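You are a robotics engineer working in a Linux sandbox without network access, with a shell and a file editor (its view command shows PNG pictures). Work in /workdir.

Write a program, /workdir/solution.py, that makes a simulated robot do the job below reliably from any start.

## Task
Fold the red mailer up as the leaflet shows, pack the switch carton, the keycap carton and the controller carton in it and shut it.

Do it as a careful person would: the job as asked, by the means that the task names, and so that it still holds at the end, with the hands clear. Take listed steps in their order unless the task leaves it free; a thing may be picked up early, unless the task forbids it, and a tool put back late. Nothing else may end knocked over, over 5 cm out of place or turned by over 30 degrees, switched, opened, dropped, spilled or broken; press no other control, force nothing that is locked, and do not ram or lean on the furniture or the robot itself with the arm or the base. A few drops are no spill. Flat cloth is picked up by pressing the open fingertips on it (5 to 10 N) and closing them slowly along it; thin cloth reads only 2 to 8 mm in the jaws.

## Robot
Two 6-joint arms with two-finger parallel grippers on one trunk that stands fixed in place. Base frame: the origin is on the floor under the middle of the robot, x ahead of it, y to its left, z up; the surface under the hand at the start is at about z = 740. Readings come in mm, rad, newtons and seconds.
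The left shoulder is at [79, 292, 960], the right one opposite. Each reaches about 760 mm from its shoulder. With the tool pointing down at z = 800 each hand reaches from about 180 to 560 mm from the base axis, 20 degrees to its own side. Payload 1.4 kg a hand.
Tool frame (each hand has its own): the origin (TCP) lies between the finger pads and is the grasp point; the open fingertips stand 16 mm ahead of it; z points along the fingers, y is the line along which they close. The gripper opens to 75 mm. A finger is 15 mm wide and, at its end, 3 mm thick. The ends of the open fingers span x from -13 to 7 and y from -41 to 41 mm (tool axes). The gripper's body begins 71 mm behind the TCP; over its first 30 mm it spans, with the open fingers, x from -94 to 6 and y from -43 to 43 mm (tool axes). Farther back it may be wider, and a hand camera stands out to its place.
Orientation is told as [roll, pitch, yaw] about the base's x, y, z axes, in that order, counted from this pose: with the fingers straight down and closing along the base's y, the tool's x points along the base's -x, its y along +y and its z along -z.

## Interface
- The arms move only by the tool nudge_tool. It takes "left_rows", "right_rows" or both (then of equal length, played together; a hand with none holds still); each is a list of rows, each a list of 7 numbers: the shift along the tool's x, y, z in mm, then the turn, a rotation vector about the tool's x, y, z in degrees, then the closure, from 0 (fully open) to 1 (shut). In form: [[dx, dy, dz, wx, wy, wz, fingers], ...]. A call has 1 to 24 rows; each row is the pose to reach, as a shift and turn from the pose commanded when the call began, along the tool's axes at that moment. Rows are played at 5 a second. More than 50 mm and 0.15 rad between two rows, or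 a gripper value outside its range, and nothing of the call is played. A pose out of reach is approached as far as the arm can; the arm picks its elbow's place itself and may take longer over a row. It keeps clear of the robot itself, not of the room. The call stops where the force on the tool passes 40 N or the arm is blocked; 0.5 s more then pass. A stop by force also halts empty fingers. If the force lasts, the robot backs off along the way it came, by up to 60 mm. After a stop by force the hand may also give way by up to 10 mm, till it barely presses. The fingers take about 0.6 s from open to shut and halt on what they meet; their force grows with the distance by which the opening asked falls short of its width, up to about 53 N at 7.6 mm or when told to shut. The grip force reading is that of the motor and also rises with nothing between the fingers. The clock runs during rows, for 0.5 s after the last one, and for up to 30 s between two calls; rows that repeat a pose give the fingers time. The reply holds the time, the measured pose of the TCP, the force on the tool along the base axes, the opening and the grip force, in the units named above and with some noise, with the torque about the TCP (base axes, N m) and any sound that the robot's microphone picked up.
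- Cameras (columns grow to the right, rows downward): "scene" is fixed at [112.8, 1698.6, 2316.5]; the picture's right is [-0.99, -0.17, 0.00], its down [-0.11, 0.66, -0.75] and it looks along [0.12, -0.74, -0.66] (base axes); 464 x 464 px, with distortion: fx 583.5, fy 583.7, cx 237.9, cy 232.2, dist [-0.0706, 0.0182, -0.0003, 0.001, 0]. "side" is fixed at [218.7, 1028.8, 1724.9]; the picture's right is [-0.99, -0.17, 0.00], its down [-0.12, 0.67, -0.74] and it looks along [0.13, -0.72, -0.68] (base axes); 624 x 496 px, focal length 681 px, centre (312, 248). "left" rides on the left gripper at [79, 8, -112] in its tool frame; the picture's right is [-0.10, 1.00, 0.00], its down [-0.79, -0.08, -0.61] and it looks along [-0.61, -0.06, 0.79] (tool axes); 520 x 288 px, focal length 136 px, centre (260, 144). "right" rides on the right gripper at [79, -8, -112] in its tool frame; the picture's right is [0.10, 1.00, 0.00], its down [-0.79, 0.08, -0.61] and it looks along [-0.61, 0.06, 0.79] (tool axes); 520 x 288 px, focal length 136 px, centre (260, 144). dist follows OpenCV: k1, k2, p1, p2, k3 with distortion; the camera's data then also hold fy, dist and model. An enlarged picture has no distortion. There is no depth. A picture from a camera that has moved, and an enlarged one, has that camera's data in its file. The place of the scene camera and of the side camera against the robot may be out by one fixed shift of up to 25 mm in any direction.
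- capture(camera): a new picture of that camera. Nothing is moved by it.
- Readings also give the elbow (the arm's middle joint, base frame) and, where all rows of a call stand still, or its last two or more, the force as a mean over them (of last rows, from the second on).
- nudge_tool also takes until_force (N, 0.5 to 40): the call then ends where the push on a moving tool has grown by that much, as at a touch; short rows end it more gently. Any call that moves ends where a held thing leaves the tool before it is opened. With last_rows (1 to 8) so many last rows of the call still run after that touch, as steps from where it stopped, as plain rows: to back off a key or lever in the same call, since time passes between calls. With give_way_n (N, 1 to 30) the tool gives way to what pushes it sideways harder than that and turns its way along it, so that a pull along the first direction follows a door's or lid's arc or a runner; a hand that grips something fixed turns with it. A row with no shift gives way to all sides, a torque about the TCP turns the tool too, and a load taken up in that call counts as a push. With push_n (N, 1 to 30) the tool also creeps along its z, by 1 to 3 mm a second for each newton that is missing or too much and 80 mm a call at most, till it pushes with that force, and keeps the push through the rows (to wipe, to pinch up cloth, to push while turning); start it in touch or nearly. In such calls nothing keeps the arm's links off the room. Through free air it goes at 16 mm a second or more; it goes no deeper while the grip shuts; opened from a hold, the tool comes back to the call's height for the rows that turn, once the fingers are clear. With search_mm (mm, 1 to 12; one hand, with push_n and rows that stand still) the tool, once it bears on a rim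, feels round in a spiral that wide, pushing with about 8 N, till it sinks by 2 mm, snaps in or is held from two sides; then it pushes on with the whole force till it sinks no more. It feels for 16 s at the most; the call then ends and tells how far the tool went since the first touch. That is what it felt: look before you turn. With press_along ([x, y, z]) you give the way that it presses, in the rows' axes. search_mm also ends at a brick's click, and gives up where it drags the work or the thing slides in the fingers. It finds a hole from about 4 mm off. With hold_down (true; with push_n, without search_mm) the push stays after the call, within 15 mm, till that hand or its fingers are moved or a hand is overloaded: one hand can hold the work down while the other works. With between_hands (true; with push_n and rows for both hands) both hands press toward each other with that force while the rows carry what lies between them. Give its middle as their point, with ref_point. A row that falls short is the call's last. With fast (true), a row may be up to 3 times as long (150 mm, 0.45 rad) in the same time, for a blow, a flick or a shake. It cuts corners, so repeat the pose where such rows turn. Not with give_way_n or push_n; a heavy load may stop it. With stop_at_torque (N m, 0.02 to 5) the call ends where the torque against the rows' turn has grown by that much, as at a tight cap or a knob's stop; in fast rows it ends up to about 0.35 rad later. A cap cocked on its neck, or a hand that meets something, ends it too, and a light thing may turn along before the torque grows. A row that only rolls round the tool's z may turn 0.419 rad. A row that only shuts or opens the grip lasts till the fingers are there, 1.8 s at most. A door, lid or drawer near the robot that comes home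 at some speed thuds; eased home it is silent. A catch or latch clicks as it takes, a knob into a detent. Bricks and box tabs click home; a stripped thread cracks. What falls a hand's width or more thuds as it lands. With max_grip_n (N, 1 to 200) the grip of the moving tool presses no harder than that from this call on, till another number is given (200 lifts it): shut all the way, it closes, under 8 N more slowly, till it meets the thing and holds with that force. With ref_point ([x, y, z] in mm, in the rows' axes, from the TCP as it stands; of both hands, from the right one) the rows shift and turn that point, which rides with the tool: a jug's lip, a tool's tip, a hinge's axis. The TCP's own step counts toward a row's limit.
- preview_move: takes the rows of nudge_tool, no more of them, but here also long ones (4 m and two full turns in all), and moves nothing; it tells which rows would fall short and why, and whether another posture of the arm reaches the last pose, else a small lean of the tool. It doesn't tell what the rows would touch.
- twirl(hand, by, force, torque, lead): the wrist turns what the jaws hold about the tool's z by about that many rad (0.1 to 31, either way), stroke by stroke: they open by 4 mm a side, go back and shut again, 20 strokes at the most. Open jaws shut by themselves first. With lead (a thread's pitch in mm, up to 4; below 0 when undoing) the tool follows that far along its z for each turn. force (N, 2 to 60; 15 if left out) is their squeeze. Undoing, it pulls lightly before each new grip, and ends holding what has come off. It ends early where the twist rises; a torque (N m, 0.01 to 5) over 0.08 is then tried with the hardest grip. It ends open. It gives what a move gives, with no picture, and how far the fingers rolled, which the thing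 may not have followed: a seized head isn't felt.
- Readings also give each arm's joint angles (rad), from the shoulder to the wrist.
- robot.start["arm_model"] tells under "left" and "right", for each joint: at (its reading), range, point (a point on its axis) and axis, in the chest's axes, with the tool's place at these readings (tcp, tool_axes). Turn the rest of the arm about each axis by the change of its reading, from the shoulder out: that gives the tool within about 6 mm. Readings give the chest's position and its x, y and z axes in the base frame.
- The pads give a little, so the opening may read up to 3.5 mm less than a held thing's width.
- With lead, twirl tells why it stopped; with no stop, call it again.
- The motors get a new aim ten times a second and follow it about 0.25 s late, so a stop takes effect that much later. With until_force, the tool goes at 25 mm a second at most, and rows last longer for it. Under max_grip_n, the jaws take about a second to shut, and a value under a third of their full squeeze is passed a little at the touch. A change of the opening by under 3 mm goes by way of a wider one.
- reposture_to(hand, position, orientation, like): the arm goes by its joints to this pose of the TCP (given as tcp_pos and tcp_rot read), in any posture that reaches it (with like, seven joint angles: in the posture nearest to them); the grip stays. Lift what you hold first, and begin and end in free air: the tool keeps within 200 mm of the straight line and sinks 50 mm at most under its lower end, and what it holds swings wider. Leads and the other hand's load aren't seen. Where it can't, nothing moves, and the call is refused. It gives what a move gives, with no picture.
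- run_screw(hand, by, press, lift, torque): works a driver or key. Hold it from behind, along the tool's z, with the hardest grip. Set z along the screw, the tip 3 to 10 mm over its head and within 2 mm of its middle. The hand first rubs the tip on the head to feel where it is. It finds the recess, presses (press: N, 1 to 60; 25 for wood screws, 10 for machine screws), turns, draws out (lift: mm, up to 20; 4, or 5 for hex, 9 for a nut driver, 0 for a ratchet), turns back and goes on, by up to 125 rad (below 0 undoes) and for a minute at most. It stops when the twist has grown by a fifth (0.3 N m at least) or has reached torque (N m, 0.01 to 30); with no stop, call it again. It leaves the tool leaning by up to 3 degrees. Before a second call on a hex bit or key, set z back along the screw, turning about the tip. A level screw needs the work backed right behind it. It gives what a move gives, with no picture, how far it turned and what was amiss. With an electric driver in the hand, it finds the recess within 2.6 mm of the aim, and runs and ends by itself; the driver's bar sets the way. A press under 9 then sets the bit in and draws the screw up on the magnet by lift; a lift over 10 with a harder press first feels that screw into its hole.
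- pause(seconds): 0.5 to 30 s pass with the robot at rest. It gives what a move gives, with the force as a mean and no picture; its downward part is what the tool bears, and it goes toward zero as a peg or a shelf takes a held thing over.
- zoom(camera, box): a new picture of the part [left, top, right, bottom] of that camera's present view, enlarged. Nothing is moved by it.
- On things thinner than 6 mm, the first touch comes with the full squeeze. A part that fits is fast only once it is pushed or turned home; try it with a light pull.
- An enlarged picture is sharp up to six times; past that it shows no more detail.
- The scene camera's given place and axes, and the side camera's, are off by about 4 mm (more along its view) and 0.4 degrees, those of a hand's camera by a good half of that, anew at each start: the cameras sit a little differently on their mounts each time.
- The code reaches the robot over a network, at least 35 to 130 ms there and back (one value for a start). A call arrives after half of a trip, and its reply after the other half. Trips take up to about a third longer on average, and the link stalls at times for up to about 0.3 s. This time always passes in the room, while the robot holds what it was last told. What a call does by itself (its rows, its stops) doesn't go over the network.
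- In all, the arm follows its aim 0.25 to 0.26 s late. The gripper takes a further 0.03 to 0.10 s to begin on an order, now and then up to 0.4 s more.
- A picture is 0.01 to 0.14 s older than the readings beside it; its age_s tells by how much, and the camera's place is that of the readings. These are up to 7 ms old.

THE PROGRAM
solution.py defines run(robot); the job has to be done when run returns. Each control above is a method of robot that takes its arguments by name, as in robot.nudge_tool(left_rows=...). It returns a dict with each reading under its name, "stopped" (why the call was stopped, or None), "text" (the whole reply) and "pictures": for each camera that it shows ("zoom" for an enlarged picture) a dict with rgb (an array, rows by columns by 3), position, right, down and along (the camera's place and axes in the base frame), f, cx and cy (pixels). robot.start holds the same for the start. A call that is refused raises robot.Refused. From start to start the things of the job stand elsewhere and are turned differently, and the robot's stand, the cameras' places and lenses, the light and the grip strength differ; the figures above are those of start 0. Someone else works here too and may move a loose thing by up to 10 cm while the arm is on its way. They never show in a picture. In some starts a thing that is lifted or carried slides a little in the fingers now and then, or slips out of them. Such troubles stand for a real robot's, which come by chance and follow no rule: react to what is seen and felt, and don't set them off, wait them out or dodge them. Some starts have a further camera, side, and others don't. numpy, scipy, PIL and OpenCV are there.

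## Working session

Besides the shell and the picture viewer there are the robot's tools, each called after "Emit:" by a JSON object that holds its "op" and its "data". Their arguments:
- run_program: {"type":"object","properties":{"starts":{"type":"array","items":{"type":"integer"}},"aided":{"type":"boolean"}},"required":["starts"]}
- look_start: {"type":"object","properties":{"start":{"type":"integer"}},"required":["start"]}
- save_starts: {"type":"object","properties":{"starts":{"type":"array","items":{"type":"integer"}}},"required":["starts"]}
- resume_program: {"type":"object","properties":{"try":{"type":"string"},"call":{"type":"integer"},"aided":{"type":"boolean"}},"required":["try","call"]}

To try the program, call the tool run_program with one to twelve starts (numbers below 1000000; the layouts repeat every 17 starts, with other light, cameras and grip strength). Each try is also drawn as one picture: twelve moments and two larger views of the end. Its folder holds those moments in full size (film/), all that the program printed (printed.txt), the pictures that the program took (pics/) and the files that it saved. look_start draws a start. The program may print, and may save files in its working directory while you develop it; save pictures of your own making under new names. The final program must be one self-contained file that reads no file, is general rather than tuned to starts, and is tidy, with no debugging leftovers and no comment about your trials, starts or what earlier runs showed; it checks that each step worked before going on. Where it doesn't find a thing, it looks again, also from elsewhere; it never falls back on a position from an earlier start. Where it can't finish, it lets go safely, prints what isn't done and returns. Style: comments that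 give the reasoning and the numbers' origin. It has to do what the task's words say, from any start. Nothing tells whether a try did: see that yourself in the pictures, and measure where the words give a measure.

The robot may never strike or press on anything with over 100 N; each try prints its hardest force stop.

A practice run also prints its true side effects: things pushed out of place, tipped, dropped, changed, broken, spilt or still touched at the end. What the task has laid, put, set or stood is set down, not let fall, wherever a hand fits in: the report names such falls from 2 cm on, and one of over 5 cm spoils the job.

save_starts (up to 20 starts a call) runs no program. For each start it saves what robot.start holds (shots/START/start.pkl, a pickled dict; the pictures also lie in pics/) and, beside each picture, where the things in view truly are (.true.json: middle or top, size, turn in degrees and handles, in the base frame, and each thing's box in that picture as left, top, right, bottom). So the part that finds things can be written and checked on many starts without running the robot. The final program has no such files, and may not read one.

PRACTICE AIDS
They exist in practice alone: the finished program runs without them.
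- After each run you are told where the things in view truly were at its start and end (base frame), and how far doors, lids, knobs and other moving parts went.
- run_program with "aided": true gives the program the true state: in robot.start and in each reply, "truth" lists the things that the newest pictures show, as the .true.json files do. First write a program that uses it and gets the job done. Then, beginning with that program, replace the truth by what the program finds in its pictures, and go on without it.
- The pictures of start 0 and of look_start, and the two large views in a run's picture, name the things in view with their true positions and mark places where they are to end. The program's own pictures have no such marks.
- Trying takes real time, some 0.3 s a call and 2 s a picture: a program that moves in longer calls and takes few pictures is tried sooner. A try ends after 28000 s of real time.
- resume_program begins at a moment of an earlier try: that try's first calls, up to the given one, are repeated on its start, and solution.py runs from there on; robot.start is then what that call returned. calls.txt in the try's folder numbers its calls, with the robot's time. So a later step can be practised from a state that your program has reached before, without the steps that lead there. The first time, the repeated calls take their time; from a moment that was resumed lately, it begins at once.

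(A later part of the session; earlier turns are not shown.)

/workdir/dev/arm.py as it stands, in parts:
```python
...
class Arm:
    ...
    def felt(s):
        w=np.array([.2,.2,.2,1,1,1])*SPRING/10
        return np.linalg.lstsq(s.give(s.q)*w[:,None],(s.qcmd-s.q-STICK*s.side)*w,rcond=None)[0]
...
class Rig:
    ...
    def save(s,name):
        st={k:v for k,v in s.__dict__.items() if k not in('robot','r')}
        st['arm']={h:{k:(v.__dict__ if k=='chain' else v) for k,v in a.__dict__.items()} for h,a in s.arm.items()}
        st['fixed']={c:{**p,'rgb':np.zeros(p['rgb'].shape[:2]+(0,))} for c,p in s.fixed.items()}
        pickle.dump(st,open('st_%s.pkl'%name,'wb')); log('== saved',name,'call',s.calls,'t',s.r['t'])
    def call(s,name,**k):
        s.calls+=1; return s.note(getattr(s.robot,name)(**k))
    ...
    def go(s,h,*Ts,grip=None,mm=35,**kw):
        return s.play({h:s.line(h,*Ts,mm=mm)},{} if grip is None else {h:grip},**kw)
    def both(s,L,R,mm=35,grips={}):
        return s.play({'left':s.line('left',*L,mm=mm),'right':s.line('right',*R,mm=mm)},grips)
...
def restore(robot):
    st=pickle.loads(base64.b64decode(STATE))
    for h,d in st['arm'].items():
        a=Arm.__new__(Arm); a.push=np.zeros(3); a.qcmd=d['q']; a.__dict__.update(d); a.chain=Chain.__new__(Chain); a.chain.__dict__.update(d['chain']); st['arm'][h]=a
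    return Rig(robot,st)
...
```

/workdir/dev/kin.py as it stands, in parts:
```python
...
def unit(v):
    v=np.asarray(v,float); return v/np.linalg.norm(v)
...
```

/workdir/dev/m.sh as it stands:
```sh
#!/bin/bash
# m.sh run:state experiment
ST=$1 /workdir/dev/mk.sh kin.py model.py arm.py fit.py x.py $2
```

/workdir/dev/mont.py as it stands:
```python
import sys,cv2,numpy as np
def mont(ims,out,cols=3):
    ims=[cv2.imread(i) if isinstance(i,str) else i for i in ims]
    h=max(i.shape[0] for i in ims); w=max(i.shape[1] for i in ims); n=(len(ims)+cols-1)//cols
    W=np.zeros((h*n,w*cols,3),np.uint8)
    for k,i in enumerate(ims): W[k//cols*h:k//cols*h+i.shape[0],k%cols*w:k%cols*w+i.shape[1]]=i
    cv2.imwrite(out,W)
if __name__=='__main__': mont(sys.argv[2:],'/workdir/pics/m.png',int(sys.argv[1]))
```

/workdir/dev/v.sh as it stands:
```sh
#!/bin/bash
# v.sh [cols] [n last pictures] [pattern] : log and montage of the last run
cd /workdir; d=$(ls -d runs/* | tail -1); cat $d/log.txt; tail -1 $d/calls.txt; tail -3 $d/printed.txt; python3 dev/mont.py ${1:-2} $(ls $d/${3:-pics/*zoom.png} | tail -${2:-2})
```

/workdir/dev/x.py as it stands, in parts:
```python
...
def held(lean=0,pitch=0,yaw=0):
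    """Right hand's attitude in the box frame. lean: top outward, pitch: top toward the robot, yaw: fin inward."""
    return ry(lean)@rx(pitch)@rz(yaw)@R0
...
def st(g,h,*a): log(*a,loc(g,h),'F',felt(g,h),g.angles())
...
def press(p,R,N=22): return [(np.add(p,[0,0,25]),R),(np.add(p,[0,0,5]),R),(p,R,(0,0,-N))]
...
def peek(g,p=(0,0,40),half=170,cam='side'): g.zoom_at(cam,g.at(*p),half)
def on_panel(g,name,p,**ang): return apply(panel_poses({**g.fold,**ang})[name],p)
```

Emit:
{"op": "resume_program", "data": {"try": "009_start3", "call": 33, "aided": true}}

```text
start 3: the program ran to its end; ended at 54 s after 4 calls; force stops 0; side effects: spares box is still touched; picture: runs/025_start3/film.png
truly, at the start (base frame, mm): red mailer middle [313.0, 25.0, 741.0], turned -89.0 degrees; switch carton middle [493.0, 246.0, 749.0], turned -125.0 degrees; red mailer inside top [317.0, 25.0, 743.0], turned -89.0 degrees; keycap carton middle [352.0, -318.0, 748.0], turned -103.0 degrees; controller carton middle [471.0, -212.0, 748.0], turned -173.0 degrees; red mailer right inner wall middle [317.0, -161.0, 741.0], turned to -0.0 degrees (shut 90.0, open 0.0); red mailer right wall top middle [316.0, -130.0, 741.0], turned to -0.0 degrees (shut 90.0, open 0.0); red mailer right outer wall middle [316.0, -97.0, 741.0], turned to -0.0 degrees (shut 90.0, open 0.0); red mailer right back ear middle [394.0, -85.0, 741.0], turned to 0.0 degrees (shut 90.0, open 0.0); red mailer right front ear middle [236.0, -89.0, 741.0], turned to -0.0 degrees (shut 90.0, open 0.0); red mailer left front ear middle [231.0, 135.0, 741.0], turned to -0.0 degrees (shut 90.0, open 0.0); red mailer front wall middle [232.0, 23.0, 741.0], turned to 0.0 degrees (shut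 90.0, open 0.0); red mailer right lid wing middle [475.0, -74.0, 741.0], turned to 0.0 degrees (shut 90.0, open 0.0); red mailer left outer wall middle [309.0, 147.0, 741.0], turned to -0.0 degrees (shut 90.0, open 0.0); red mailer left wall top middle [309.0, 180.0, 741.0], turned to -0.0 degrees (shut 90.0, open 0.0); red mailer left inner wall middle [308.0, 211.0, 741.0], turned to -0.0 degrees (shut 90.0, open 0.0)
truly, at the end (base frame, mm): red mailer middle [315.0, 25.0, 741.0], turned -87.0 degrees; switch carton middle [493.0, 246.0, 749.0], turned -125.0 degrees; red mailer inside top [319.0, 25.0, 743.0], turned -87.0 degrees; keycap carton middle [352.0, -318.0, 748.0], turned -103.0 degrees; controller carton middle [471.0, -212.0, 748.0], turned -173.0 degrees; red mailer back wall middle [395.0, 30.0, 742.0], turned to 0.1 degrees (shut 90.0, open 0.0); red mailer tuck flap middle [549.0, 39.0, 742.0], turned to 0.0 degrees (shut 90.0, open 0.0); red mailer left outer wall middle [307.0, 147.0, 742.0], turned to 0.2 degrees (shut 90.0, open 0.0); red mailer lid middle [474.0, 35.0, 742.0], turned to -0.1 degrees (shut 90.0, open 0.0); red mailer right lid wing middle [480.0, -68.0, 742.0], turned to 0.1 degrees (shut 90.0, open 0.0); red mailer front wall middle [234.0, 20.0, 742.0], turned to 0.1 degrees (shut 90.0, open 0.0); red mailer left back ear middle [387.0, 142.0, 742.0], turned to 0.2 degrees (shut 90.0, open 0.0); red mailer left front ear middle [229.0, 133.0, 742.0], turned to 0.0 degrees (shut 90.0, open 0.0); red mailer left wall top middle [305.0, 180.0, 742.0], turned to -0.0 degrees (shut 90.0, open 0.0); red mailer left inner wall middle [303.0, 211.0, 742.0], turned to -0.0 degrees (shut 90.0, open 0.0); red mailer right outer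 wall middle [322.0, -97.0, 742.0], turned to 0.2 degrees (shut 90.0, open 0.0)
truly, parts that move: red mailer right inner wall turns from 90 (shut) to 0 (open) degrees: -0 at the start, -0 to -0 on the way, -0 at the end; red mailer right wall top turns from 90 (shut) to 0 (open) degrees: -0 at the start, -0 to -0 on the way, -0 at the end; red mailer right outer wall turns from 90 (shut) to 0 (open) degrees: -0 at the start, -0 to 0.2 on the way, 0.2 at the end; red mailer right back ear turns from 90 (shut) to 0 (open) degrees: 0 at the start, 0 to 0.1 on the way, 0.1 at the end; red mailer right front ear turns from 90 (shut) to 0 (open) degrees: -0 at the start, -0 to -0 on the way, -0 at the end; red mailer left front ear turns from 90 (shut) to 0 (open) degrees: -0 at the start, -0 to -0 on the way, 0 at the end; red mailer front wall turns from 90 (shut) to 0 (open) degrees: 0 at the start, 0 to 0.1 on the way, 0.1 at the end; red mailer right lid wing turns from 90 (shut) to 0 (open) degrees: 0 at the start, 0 to 0.1 on the way, 0.1 at the end
```

```bash
cd /workdir; dev/v.sh 3 3
```

```text
edge [68.6, 228.3, 4.8] F [-4.5, -0.1, -1.2]  | 314 25 741 y-87 t0
10 [37.8, 225.5, 44.9] F [-0.9, 0.1, -0.4]  | 315 25 741 y-87 t0
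37 53.5 s nudge_tool
```

```bash
cd /workdir/dev; cat > e13.py <<'EOF'
def run(robot):
    g=restore(robot); g.fold={}
    hold=held(30); c=(6,0,13); O=np.zeros(3)
    def P(b,R,N,c=c,r=196):
        lid=np.interp(b,[0,14,25],[0,10,7]); p=on_panel(g,'wingR',(103,r,3),back=b,lid=lid); d=unit((p-[0,51.5,0])*[0,1,1])
        T=np.interp(b,[0,14,25],[0,2,1.4]); return (p,R,-N*d+T*np.array([0,-d[2],d[1]])+[-.25*N,0,0],c)
    R=held(8,18,-10)
    both(g,'right',[((105,205,40),R,O,c),((105,205,9),R,O,c),((105,203,3),R,(0,0,-1),c)],press((30,15,3),hold,18))
    peek(g,(0,120,40),200)
    go(g,'right',((103,196,3),R,(-.5,-2,-1),c),((103,196,3),R,(-1.2,-5,-1),c)); st(g,'right','edge')
    for seg in((1,2,4,6),(8,10,12),(14,16,18),(21,24,27),(31,35)):
        go(g,'right',*[P(b,held(8,max(18,b+14),-10),5) for b in seg]); st(g,'right',seg[-1])
        if felt(g,'right')[1]>-2: return
    peek(g,(50,150,50),130)
    p=P(35,R,0)[0]; go(g,'right',(p+[5,15,10],held(8,45,-10),O,c),((106,215,60),R,O,c),((105,208,8),R,O,c)); st(g,'right','off')
    peek(g,(50,150,50),130); g.save('back1')
EOF
./m.sh 9:cal e13.py
```

```text
(no output)
```

Emit:
{"op": "resume_program", "data": {"try": "009_start3", "call": 33, "aided": true}}

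```text
start 3: the program ran to its end; ended at 61 s after 11 calls; force stops 0; side effects: spares box is still touched; picture: runs/026_start3/film.png
truly, at the start (base frame, mm): red mailer middle [313.0, 25.0, 741.0], turned -89.0 degrees; switch carton middle [493.0, 246.0, 749.0], turned -125.0 degrees; red mailer inside top [317.0, 25.0, 743.0], turned -89.0 degrees; keycap carton middle [352.0, -318.0, 748.0], turned -103.0 degrees; controller carton middle [471.0, -212.0, 748.0], turned -173.0 degrees; red mailer right inner wall middle [317.0, -161.0, 741.0], turned to -0.0 degrees (shut 90.0, open 0.0); red mailer right wall top middle [316.0, -130.0, 741.0], turned to -0.0 degrees (shut 90.0, open 0.0); red mailer right outer wall middle [316.0, -97.0, 741.0], turned to -0.0 degrees (shut 90.0, open 0.0); red mailer right back ear middle [394.0, -85.0, 741.0], turned to 0.0 degrees (shut 90.0, open 0.0); red mailer right front ear middle [236.0, -89.0, 741.0], turned to -0.0 degrees (shut 90.0, open 0.0); red mailer left front ear middle [231.0, 135.0, 741.0], turned to -0.0 degrees (shut 90.0, open 0.0); red mailer front wall middle [232.0, 23.0, 741.0], turned to 0.0 degrees (shut 90.0, open 0.0); red mailer right lid wing middle [475.0, -74.0, 741.0], turned to 0.0 degrees (shut 90.0, open 0.0); red mailer left outer wall middle [309.0, 147.0, 741.0], turned to -0.0 degrees (shut 90.0, open 0.0); red mailer left wall top middle [309.0, 180.0, 741.0], turned to -0.0 degrees (shut 90.0, open 0.0); red mailer left inner wall middle [308.0, 211.0, 741.0], turned to -0.0 degrees (shut 90.0, open 0.0)
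truly, at the end (base frame, mm): red mailer middle [311.0, 25.0, 741.0], turned -89.0 degrees; switch carton middle [493.0, 246.0, 749.0], turned -125.0 degrees; red mailer inside top [315.0, 25.0, 743.0], turned -89.0 degrees; keycap carton middle [352.0, -318.0, 748.0], turned -103.0 degrees; controller carton middle [471.0, -212.0, 748.0], turned -173.0 degrees; red mailer right lid wing middle [472.0, -76.0, 752.0], turned to 0.2 degrees (shut 90.0, open 0.0); red mailer back wall middle [392.0, 26.0, 745.0], turned to 6.2 degrees (shut 90.0, open 0.0); red mailer left outer wall middle [310.0, 147.0, 742.0], turned to 0.1 degrees (shut 90.0, open 0.0); red mailer left back ear middle [389.0, 139.0, 744.0], turned to 0.0 degrees (shut 90.0, open 0.0); red mailer front wall middle [231.0, 24.0, 742.0], turned to 0.1 degrees (shut 90.0, open 0.0); red mailer tuck flap middle [545.0, 28.0, 757.0], turned to 0.0 degrees (shut 90.0, open 0.0); red mailer left wall top middle [309.0, 180.0, 742.0], turned to -0.0 degrees (shut 90.0, open 0.0); red mailer left front ear middle [231.0, 136.0, 742.0], turned to 0.0 degrees (shut 90.0, open 0.0); red mailer lid middle [470.0, 27.0, 752.0], turned to -1.8 degrees (shut 90.0, open 0.0); red mailer right back ear middle [392.0, -86.0, 744.0], turned to 0.0 degrees (shut 90.0, open 0.0); red mailer left inner wall middle [309.0, 211.0, 742.0], turned to -0.0 degrees (shut 90.0, open 0.0)
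truly, parts that move: red mailer right inner wall turns from 90 (shut) to 0 (open) degrees: -0 at the start, -0 to -0 on the way, -0 at the end; red mailer right wall top turns from 90 (shut) to 0 (open) degrees: -0 at the start, -0 to -0 on the way, -0 at the end; red mailer right outer wall turns from 90 (shut) to 0 (open) degrees: -0 at the start, -0 to -0 on the way, -0 at the end; red mailer right back ear turns from 90 (shut) to 0 (open) degrees: 0 at the start, 0 to 0 on the way, 0 at the end; red mailer right front ear turns from 90 (shut) to 0 (open) degrees: -0 at the start, -0 to -0 on the way, -0 at the end; red mailer left front ear turns from 90 (shut) to 0 (open) degrees: -0 at the start, -0 to -0 on the way, 0 at the end; red mailer front wall turns from 90 (shut) to 0 (open) degrees: 0 at the start, 0 to 0.1 on the way, 0.1 at the end; red mailer right lid wing turns from 90 (shut) to 0 (open) degrees: 0 at the start, 0 to 7.7 on the way, 0.2 at the end
```

```bash
cd /workdir; dev/v.sh 3 3
```

```text
edge [104.0, 198.1, 2.5] F [-1.3, -4.4, -1.8]  | 312 25 741 y-89 t0
6 [104.7, 196.4, 19.5] F [-1.2, -5.0, 0.9] back=4 lid=3 wingR=2 | 312 25 741 y-89 t0
12 [104.2, 192.1, 42.4] F [-1.2, -5.2, 0.5] back=10 lid=8 wingR=4 | 312 25 741 y-89 t0
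18 [104.1, 185.6, 56.9] F [-1.0, -5.2, 0.1] back=14 lid=11 wingR=5 | 312 25 741 y-89 t0
27 [105.0, 176.6, 73.6] F [-0.8, -5.6, -0.1] back=20 lid=13 wingR=6 | 312 25 741 y-89 t0
35 [105.5, 165.1, 91.4] F [-1.0, -5.0, -1.3] back=28 lid=13 wingR=7 | 311 25 741 y-89 t0
off [105.7, 212.2, 5.4] F [0.1, 0.0, 0.3] back=6 lid=-1 | 311 25 741 y-89 t0
== saved back1 call 44 t 61.0
44 61.1 s zoom
```

```bash
cd /workdir/dev; cat > e13.py <<'EOF'
def run(robot):
    g=restore(robot); g.fold={}
    hold=held(30,0,90); c=(6,0,13); O=np.zeros(3)
    def P(b,R,N,c=c,r=196,T=None):
        lid=np.interp(b,[0,14,25],[0,10,9]); p=on_panel(g,'wingR',(103,r,3),back=b,lid=lid); d=unit((p-[0,51.5,0])*[0,1,1])
        T=np.interp(b,[0,14,25],[0,2,1.5]) if T is None else T; return (p,R,-N*d+T*np.array([0,-d[2],d[1]])+[-.3*N*d[1],0,0],c)
    R=held(8,18,-10)
    both(g,'right',[((105,205,40),R,O,c),((105,205,9),R,O,c),((105,203,3),R,(0,0,-1),c)],press((5,-20,3),hold,18))
    peek(g,(0,120,40),200)
    go(g,'right',((103,196,3),R,(-.5,-2,-1),c),((103,196,3),R,(-1.2,-4.5,-1),c),*[P(b,held(8,max(18,b+14),-10),4.5) for b in (0,1,2,4,6,8,10,12,14,16,18,21,24,27,31,35,39)]); st(g,'right','pass1')
    p=P(39,R,0)[0]; go(g,'right',(p+[5,15,10],held(8,45,-10),O,c),((106,215,60),R,O,c),((105,208,8),R,O,c)); st(g,'right','off')
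    c2=(6,0,2)
    go(g,'right',((103,196,19),R,(-1,-3,0),c2),*[P(b,R,4,c2) for b in(10,14,18,24,30,38,46)]); st(g,'right','46')
    go(g,'right',*[P(b,held(15,10,-10),N,c2) for b,N in((54,3),(62,2),(70,1),(78,0),(86,0),(94,0))]); st(g,'right','94')
    peek(g,(0,50,80),200)
    R=held(15,10,-10)
    go(g,'right',*[P(b,R,0,c2,r,0) for b,r in((80,196),(65,199),(50,204),(35,210))]); st(g,'right','off')
    go(g,'left',((5,-20,40),hold),((142,15,40),held(35,-5)),*press((142,15,3),held(35,-5),18)); st(g,'left','hold')
    g.save('back2')
    go(g,'right',*[P(b,R,N,c2,196,T) for b,N,T in((40,2,.3),(50,2,.5),(60,2,.8),(70,1,1),(80,0,1.2),(90,0,1.5))],*[P(b,held(20,0,0),0,(6,0,15),184) for b in(100,110,120,130,140,144)]); st(g,'right','140')
    peek(g,(0,0,80),200)
    g.call('pause',seconds=20)
    go(g,'right',*[P(b,held(20,0,0),0,(6,0,15),184,0) for b in(130,115,100,85,70,60)]); st(g,'right','off')
    peek(g,(0,0,80),200); g.save('back3')
EOF
./m.sh 9:cal e13.py
```

```text
(no output)
```

Emit:
{"op": "resume_program", "data": {"try": "009_start3", "call": 33, "aided": true}}

```text
start 3: the program ran to its end; ended at 102 s after 15 calls; force stops 0; side effects: spares box left side is still touched; picture: runs/027_start3/film.png
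truly, at the start (base frame, mm): red mailer middle [313.0, 25.0, 741.0], turned -89.0 degrees; switch carton middle [493.0, 246.0, 749.0], turned -125.0 degrees; red mailer inside top [317.0, 25.0, 743.0], turned -89.0 degrees; keycap carton middle [352.0, -318.0, 748.0], turned -103.0 degrees; controller carton middle [471.0, -212.0, 748.0], turned -173.0 degrees; red mailer right inner wall middle [317.0, -161.0, 741.0], turned to -0.0 degrees (shut 90.0, open 0.0); red mailer right wall top middle [316.0, -130.0, 741.0], turned to -0.0 degrees (shut 90.0, open 0.0); red mailer right outer wall middle [316.0, -97.0, 741.0], turned to -0.0 degrees (shut 90.0, open 0.0); red mailer right back ear middle [394.0, -85.0, 741.0], turned to 0.0 degrees (shut 90.0, open 0.0); red mailer right front ear middle [236.0, -89.0, 741.0], turned to -0.0 degrees (shut 90.0, open 0.0); red mailer left front ear middle [231.0, 135.0, 741.0], turned to -0.0 degrees (shut 90.0, open 0.0); red mailer front wall middle [232.0, 23.0, 741.0], turned to 0.0 degrees (shut 90.0, open 0.0); red mailer right lid wing middle [475.0, -74.0, 741.0], turned to 0.0 degrees (shut 90.0, open 0.0); red mailer left outer wall middle [309.0, 147.0, 741.0], turned to -0.0 degrees (shut 90.0, open 0.0); red mailer left wall top middle [309.0, 180.0, 741.0], turned to -0.0 degrees (shut 90.0, open 0.0); red mailer left inner wall middle [308.0, 211.0, 741.0], turned to -0.0 degrees (shut 90.0, open 0.0)
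truly, at the end (base frame, mm): red mailer middle [309.0, 27.0, 742.0], turned -90.0 degrees; switch carton middle [493.0, 246.0, 749.0], turned -125.0 degrees; red mailer inside top [313.0, 27.0, 743.0], turned -90.0 degrees; keycap carton middle [352.0, -318.0, 748.0], turned -103.0 degrees; controller carton middle [471.0, -212.0, 748.0], turned -173.0 degrees; red mailer left wall top middle [308.0, 182.0, 741.0], turned to 1.1 degrees (shut 90.0, open 0.0); red mailer left outer wall middle [308.0, 150.0, 741.0], turned to -0.1 degrees (shut 90.0, open 0.0); red mailer left inner wall middle [307.0, 214.0, 742.0], turned to -0.0 degrees (shut 90.0, open 0.0); red mailer left back ear middle [364.0, 140.0, 769.0], turned to -1.0 degrees (shut 90.0, open 0.0); red mailer right lid wing middle [373.0, -75.0, 849.0], turned to 11.5 degrees (shut 90.0, open 0.0); red mailer left front ear middle [229.0, 139.0, 742.0], turned to 0.0 degrees (shut 90.0, open 0.0); red mailer left lid wing middle [375.0, 131.0, 849.0], turned to 0.0 degrees (shut 90.0, open 0.0); red mailer lid middle [376.0, 28.0, 848.0], turned to 1.4 degrees (shut 90.0, open 0.0); red mailer right back ear middle [366.0, -85.0, 769.0], turned to -1.0 degrees (shut 90.0, open 0.0); red mailer tuck flap middle [386.0, 28.0, 923.0], turned to -1.1 degrees (shut 90.0, open 0.0); red mailer back wall middle [365.0, 28.0, 770.0], turned to 81.1 degrees (shut 90.0, open 0.0)
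truly, parts that move: red mailer right inner wall turns from 90 (shut) to 0 (open) degrees: -0 at the start, -0 to -0 on the way, -0 at the end; red mailer right wall top turns from 90 (shut) to 0 (open) degrees: -0 at the start, -0 to -0 on the way, -0 at the end; red mailer right outer wall turns from 90 (shut) to 0 (open) degrees: -0 at the start, -0 to -0 on the way, 0 at the end; red mailer right back ear turns from 90 (shut) to 0 (open) degrees: 0 at the start, -6 to 0 on the way, -1 at the end; red mailer right front ear turns from 90 (shut) to 0 (open) degrees: -0 at the start, -0 to -0 on the way, 0 at the end; red mailer left front ear turns from 90 (shut) to 0 (open) degrees: -0 at the start, -0 to -0 on the way, 0 at the end; red mailer front wall turns from 90 (shut) to 0 (open) degrees: 0 at the start, 0 to 0 on the way, 0 at the end; red mailer right lid wing turns from 90 (shut) to 0 (open) degrees: 0 at the start, 0 to 29.5 on the way, 11.5 at the end
```

```bash
cd /workdir; dev/v.sh 2 4
```

```text
pass1 [104.5, 157.1, 102.9] F [-0.8, -4.6, -1.7] back=34 lid=12 wingR=7 | 312 25 741 y-89 t0
off [105.5, 212.6, 6.1] F [0.0, 0.1, 0.0] back=8 lid=-1 | 313 25 741 y-89 t0
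46 [103.1, 145.9, 99.9] F [-0.6, -3.7, -1.4] back=45 lid=10 wingR=9 | 312 25 741 y-89 t0
94 [100.7, 53.2, 130.8] F [0.4, -4.6, 1.9] back=85 lid=4 wingR=29 tuck=-7 | 312 25 741 y-89 t0
off [101.3, 177.1, 92.6] F [-0.2, -0.0, 0.0] back=37 lid=0 wingR=11 tuck=-1 | 312 25 741 y-89 t0
hold [145.1, 14.7, 2.2] F [-1.0, -0.1, -18.5] back=37 topL=1 lid=0 wingR=11 tuck=-1 | 310 27 742 y-89 t0
== saved back2 call 43 t 74.9
140 [103.1, -56.0, 67.8] F [-0.3, -1.2, -1.6] bearL=-2 topL=1 bearR=-1 wingR=26 | 309 27 741 y-89 t0
off [103.2, 110.0, 120.7] F [-0.1, -0.0, 0.1] back=81 bearL=-1 topL=1 lid=1 bearR=-1 wingR=11 tuck=-1 | 309 27 742 y-90 t0
== saved back3 call 48 t 101.5
48 101.7 s zoom
```

View /workdir/pics/m.png

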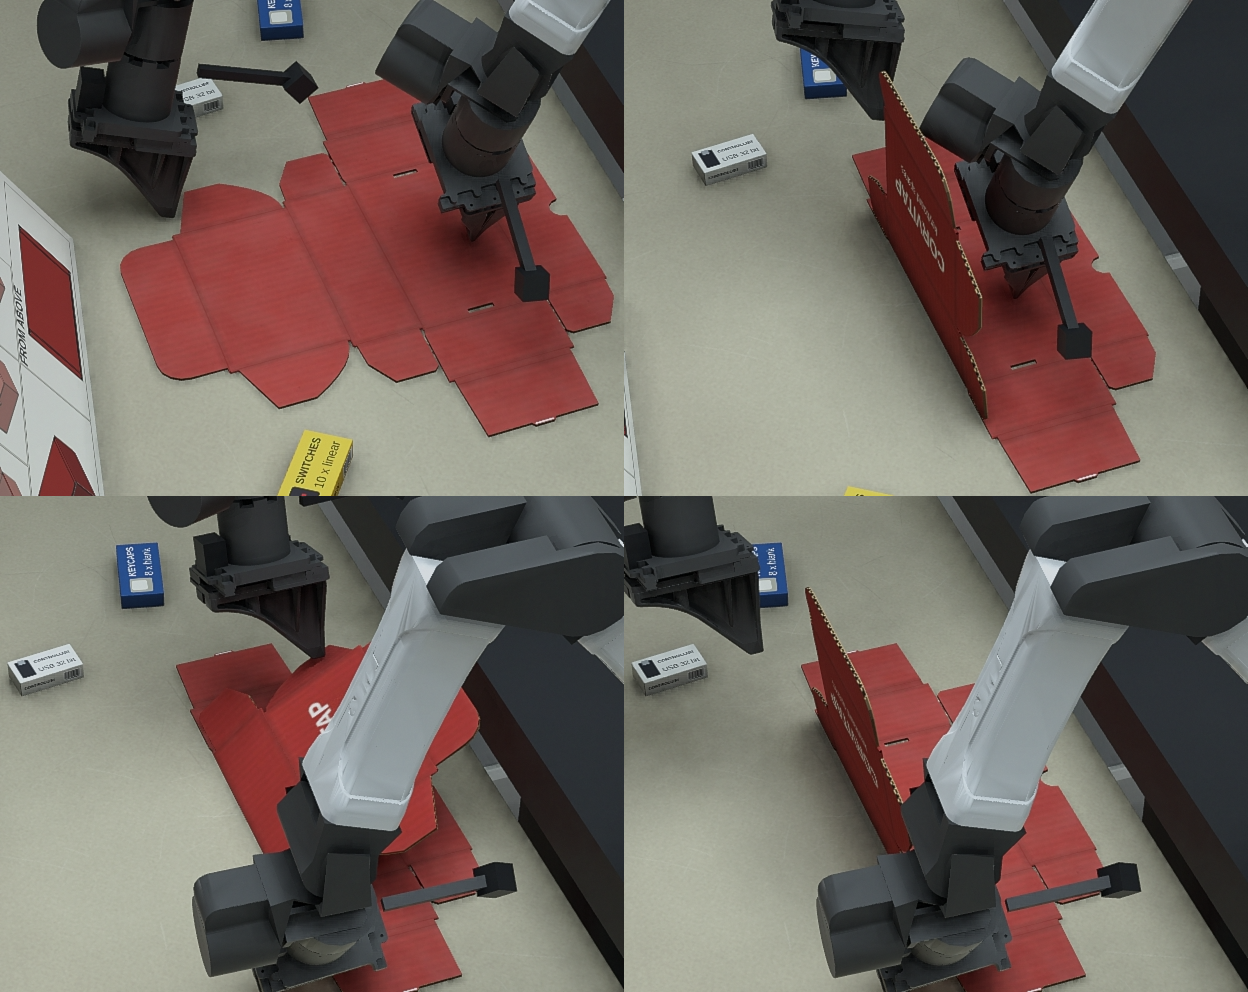

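```bash
cd /workdir; ls; ls dev; cat m.sh; cat dev/v.sh; wc -l dev/*.py
```

```text
__pycache__
dev
ortho0.py
pics
runs
shots
solution.py
start0
a10.py
a11.py
a12.py
a2.py
a3.py
a4.py
a5.py
a6.py
a7.py
a8.py
a9.py
arm.py
e1.py
e10.py
e11.py
e12.py
e13.py
e2.py
e3.py
e4.py
e5.py
e6.py
e7.py
e8.py
e9.py
fit.py
kin.py
m.sh
mk.sh
model.py
mont.py
off.py
rob.py
tail.py
v.sh
x.py
#!/bin/bash
# v.sh [cols] [n last pictures] [pattern] : log and montage of the last run
cd /workdir; d=$(ls -d runs/* | tail -1); cat $d/log.txt; tail -1 $d/calls.txt; tail -3 $d/printed.txt; python3 dev/mont.py ${1:-2} $(ls $d/${3:-pics/*zoom.png} | tail -${2:-2})
   24 dev/a10.py
   13 dev/a11.py
   14 dev/a12.py
   14 dev/a2.py
   25 dev/a3.py
   21 dev/a4.py
   16 dev/a5.py
   11 dev/a6.py
   13 dev/a7.py
   12 dev/a8.py
   35 dev/a9.py
  153 dev/arm.py
   19 dev/e1.py
   20 dev/e10.py
   26 dev/e11.py
   19 dev/e12.py
   24 dev/e13.py
   15 dev/e2.py
   20 dev/e3.py
   19 dev/e4.py
   29 dev/e5.py
   21 dev/e6.py
   21 dev/e7.py
    8 dev/e8.py
   19 dev/e9.py
   81 dev/fit.py
   45 dev/kin.py
   73 dev/model.py
    8 dev/mont.py
   14 dev/off.py
   53 dev/rob.py
    5 dev/tail.py
   24 dev/x.py
  914 totalcat: m.sh: No such file or directory
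```

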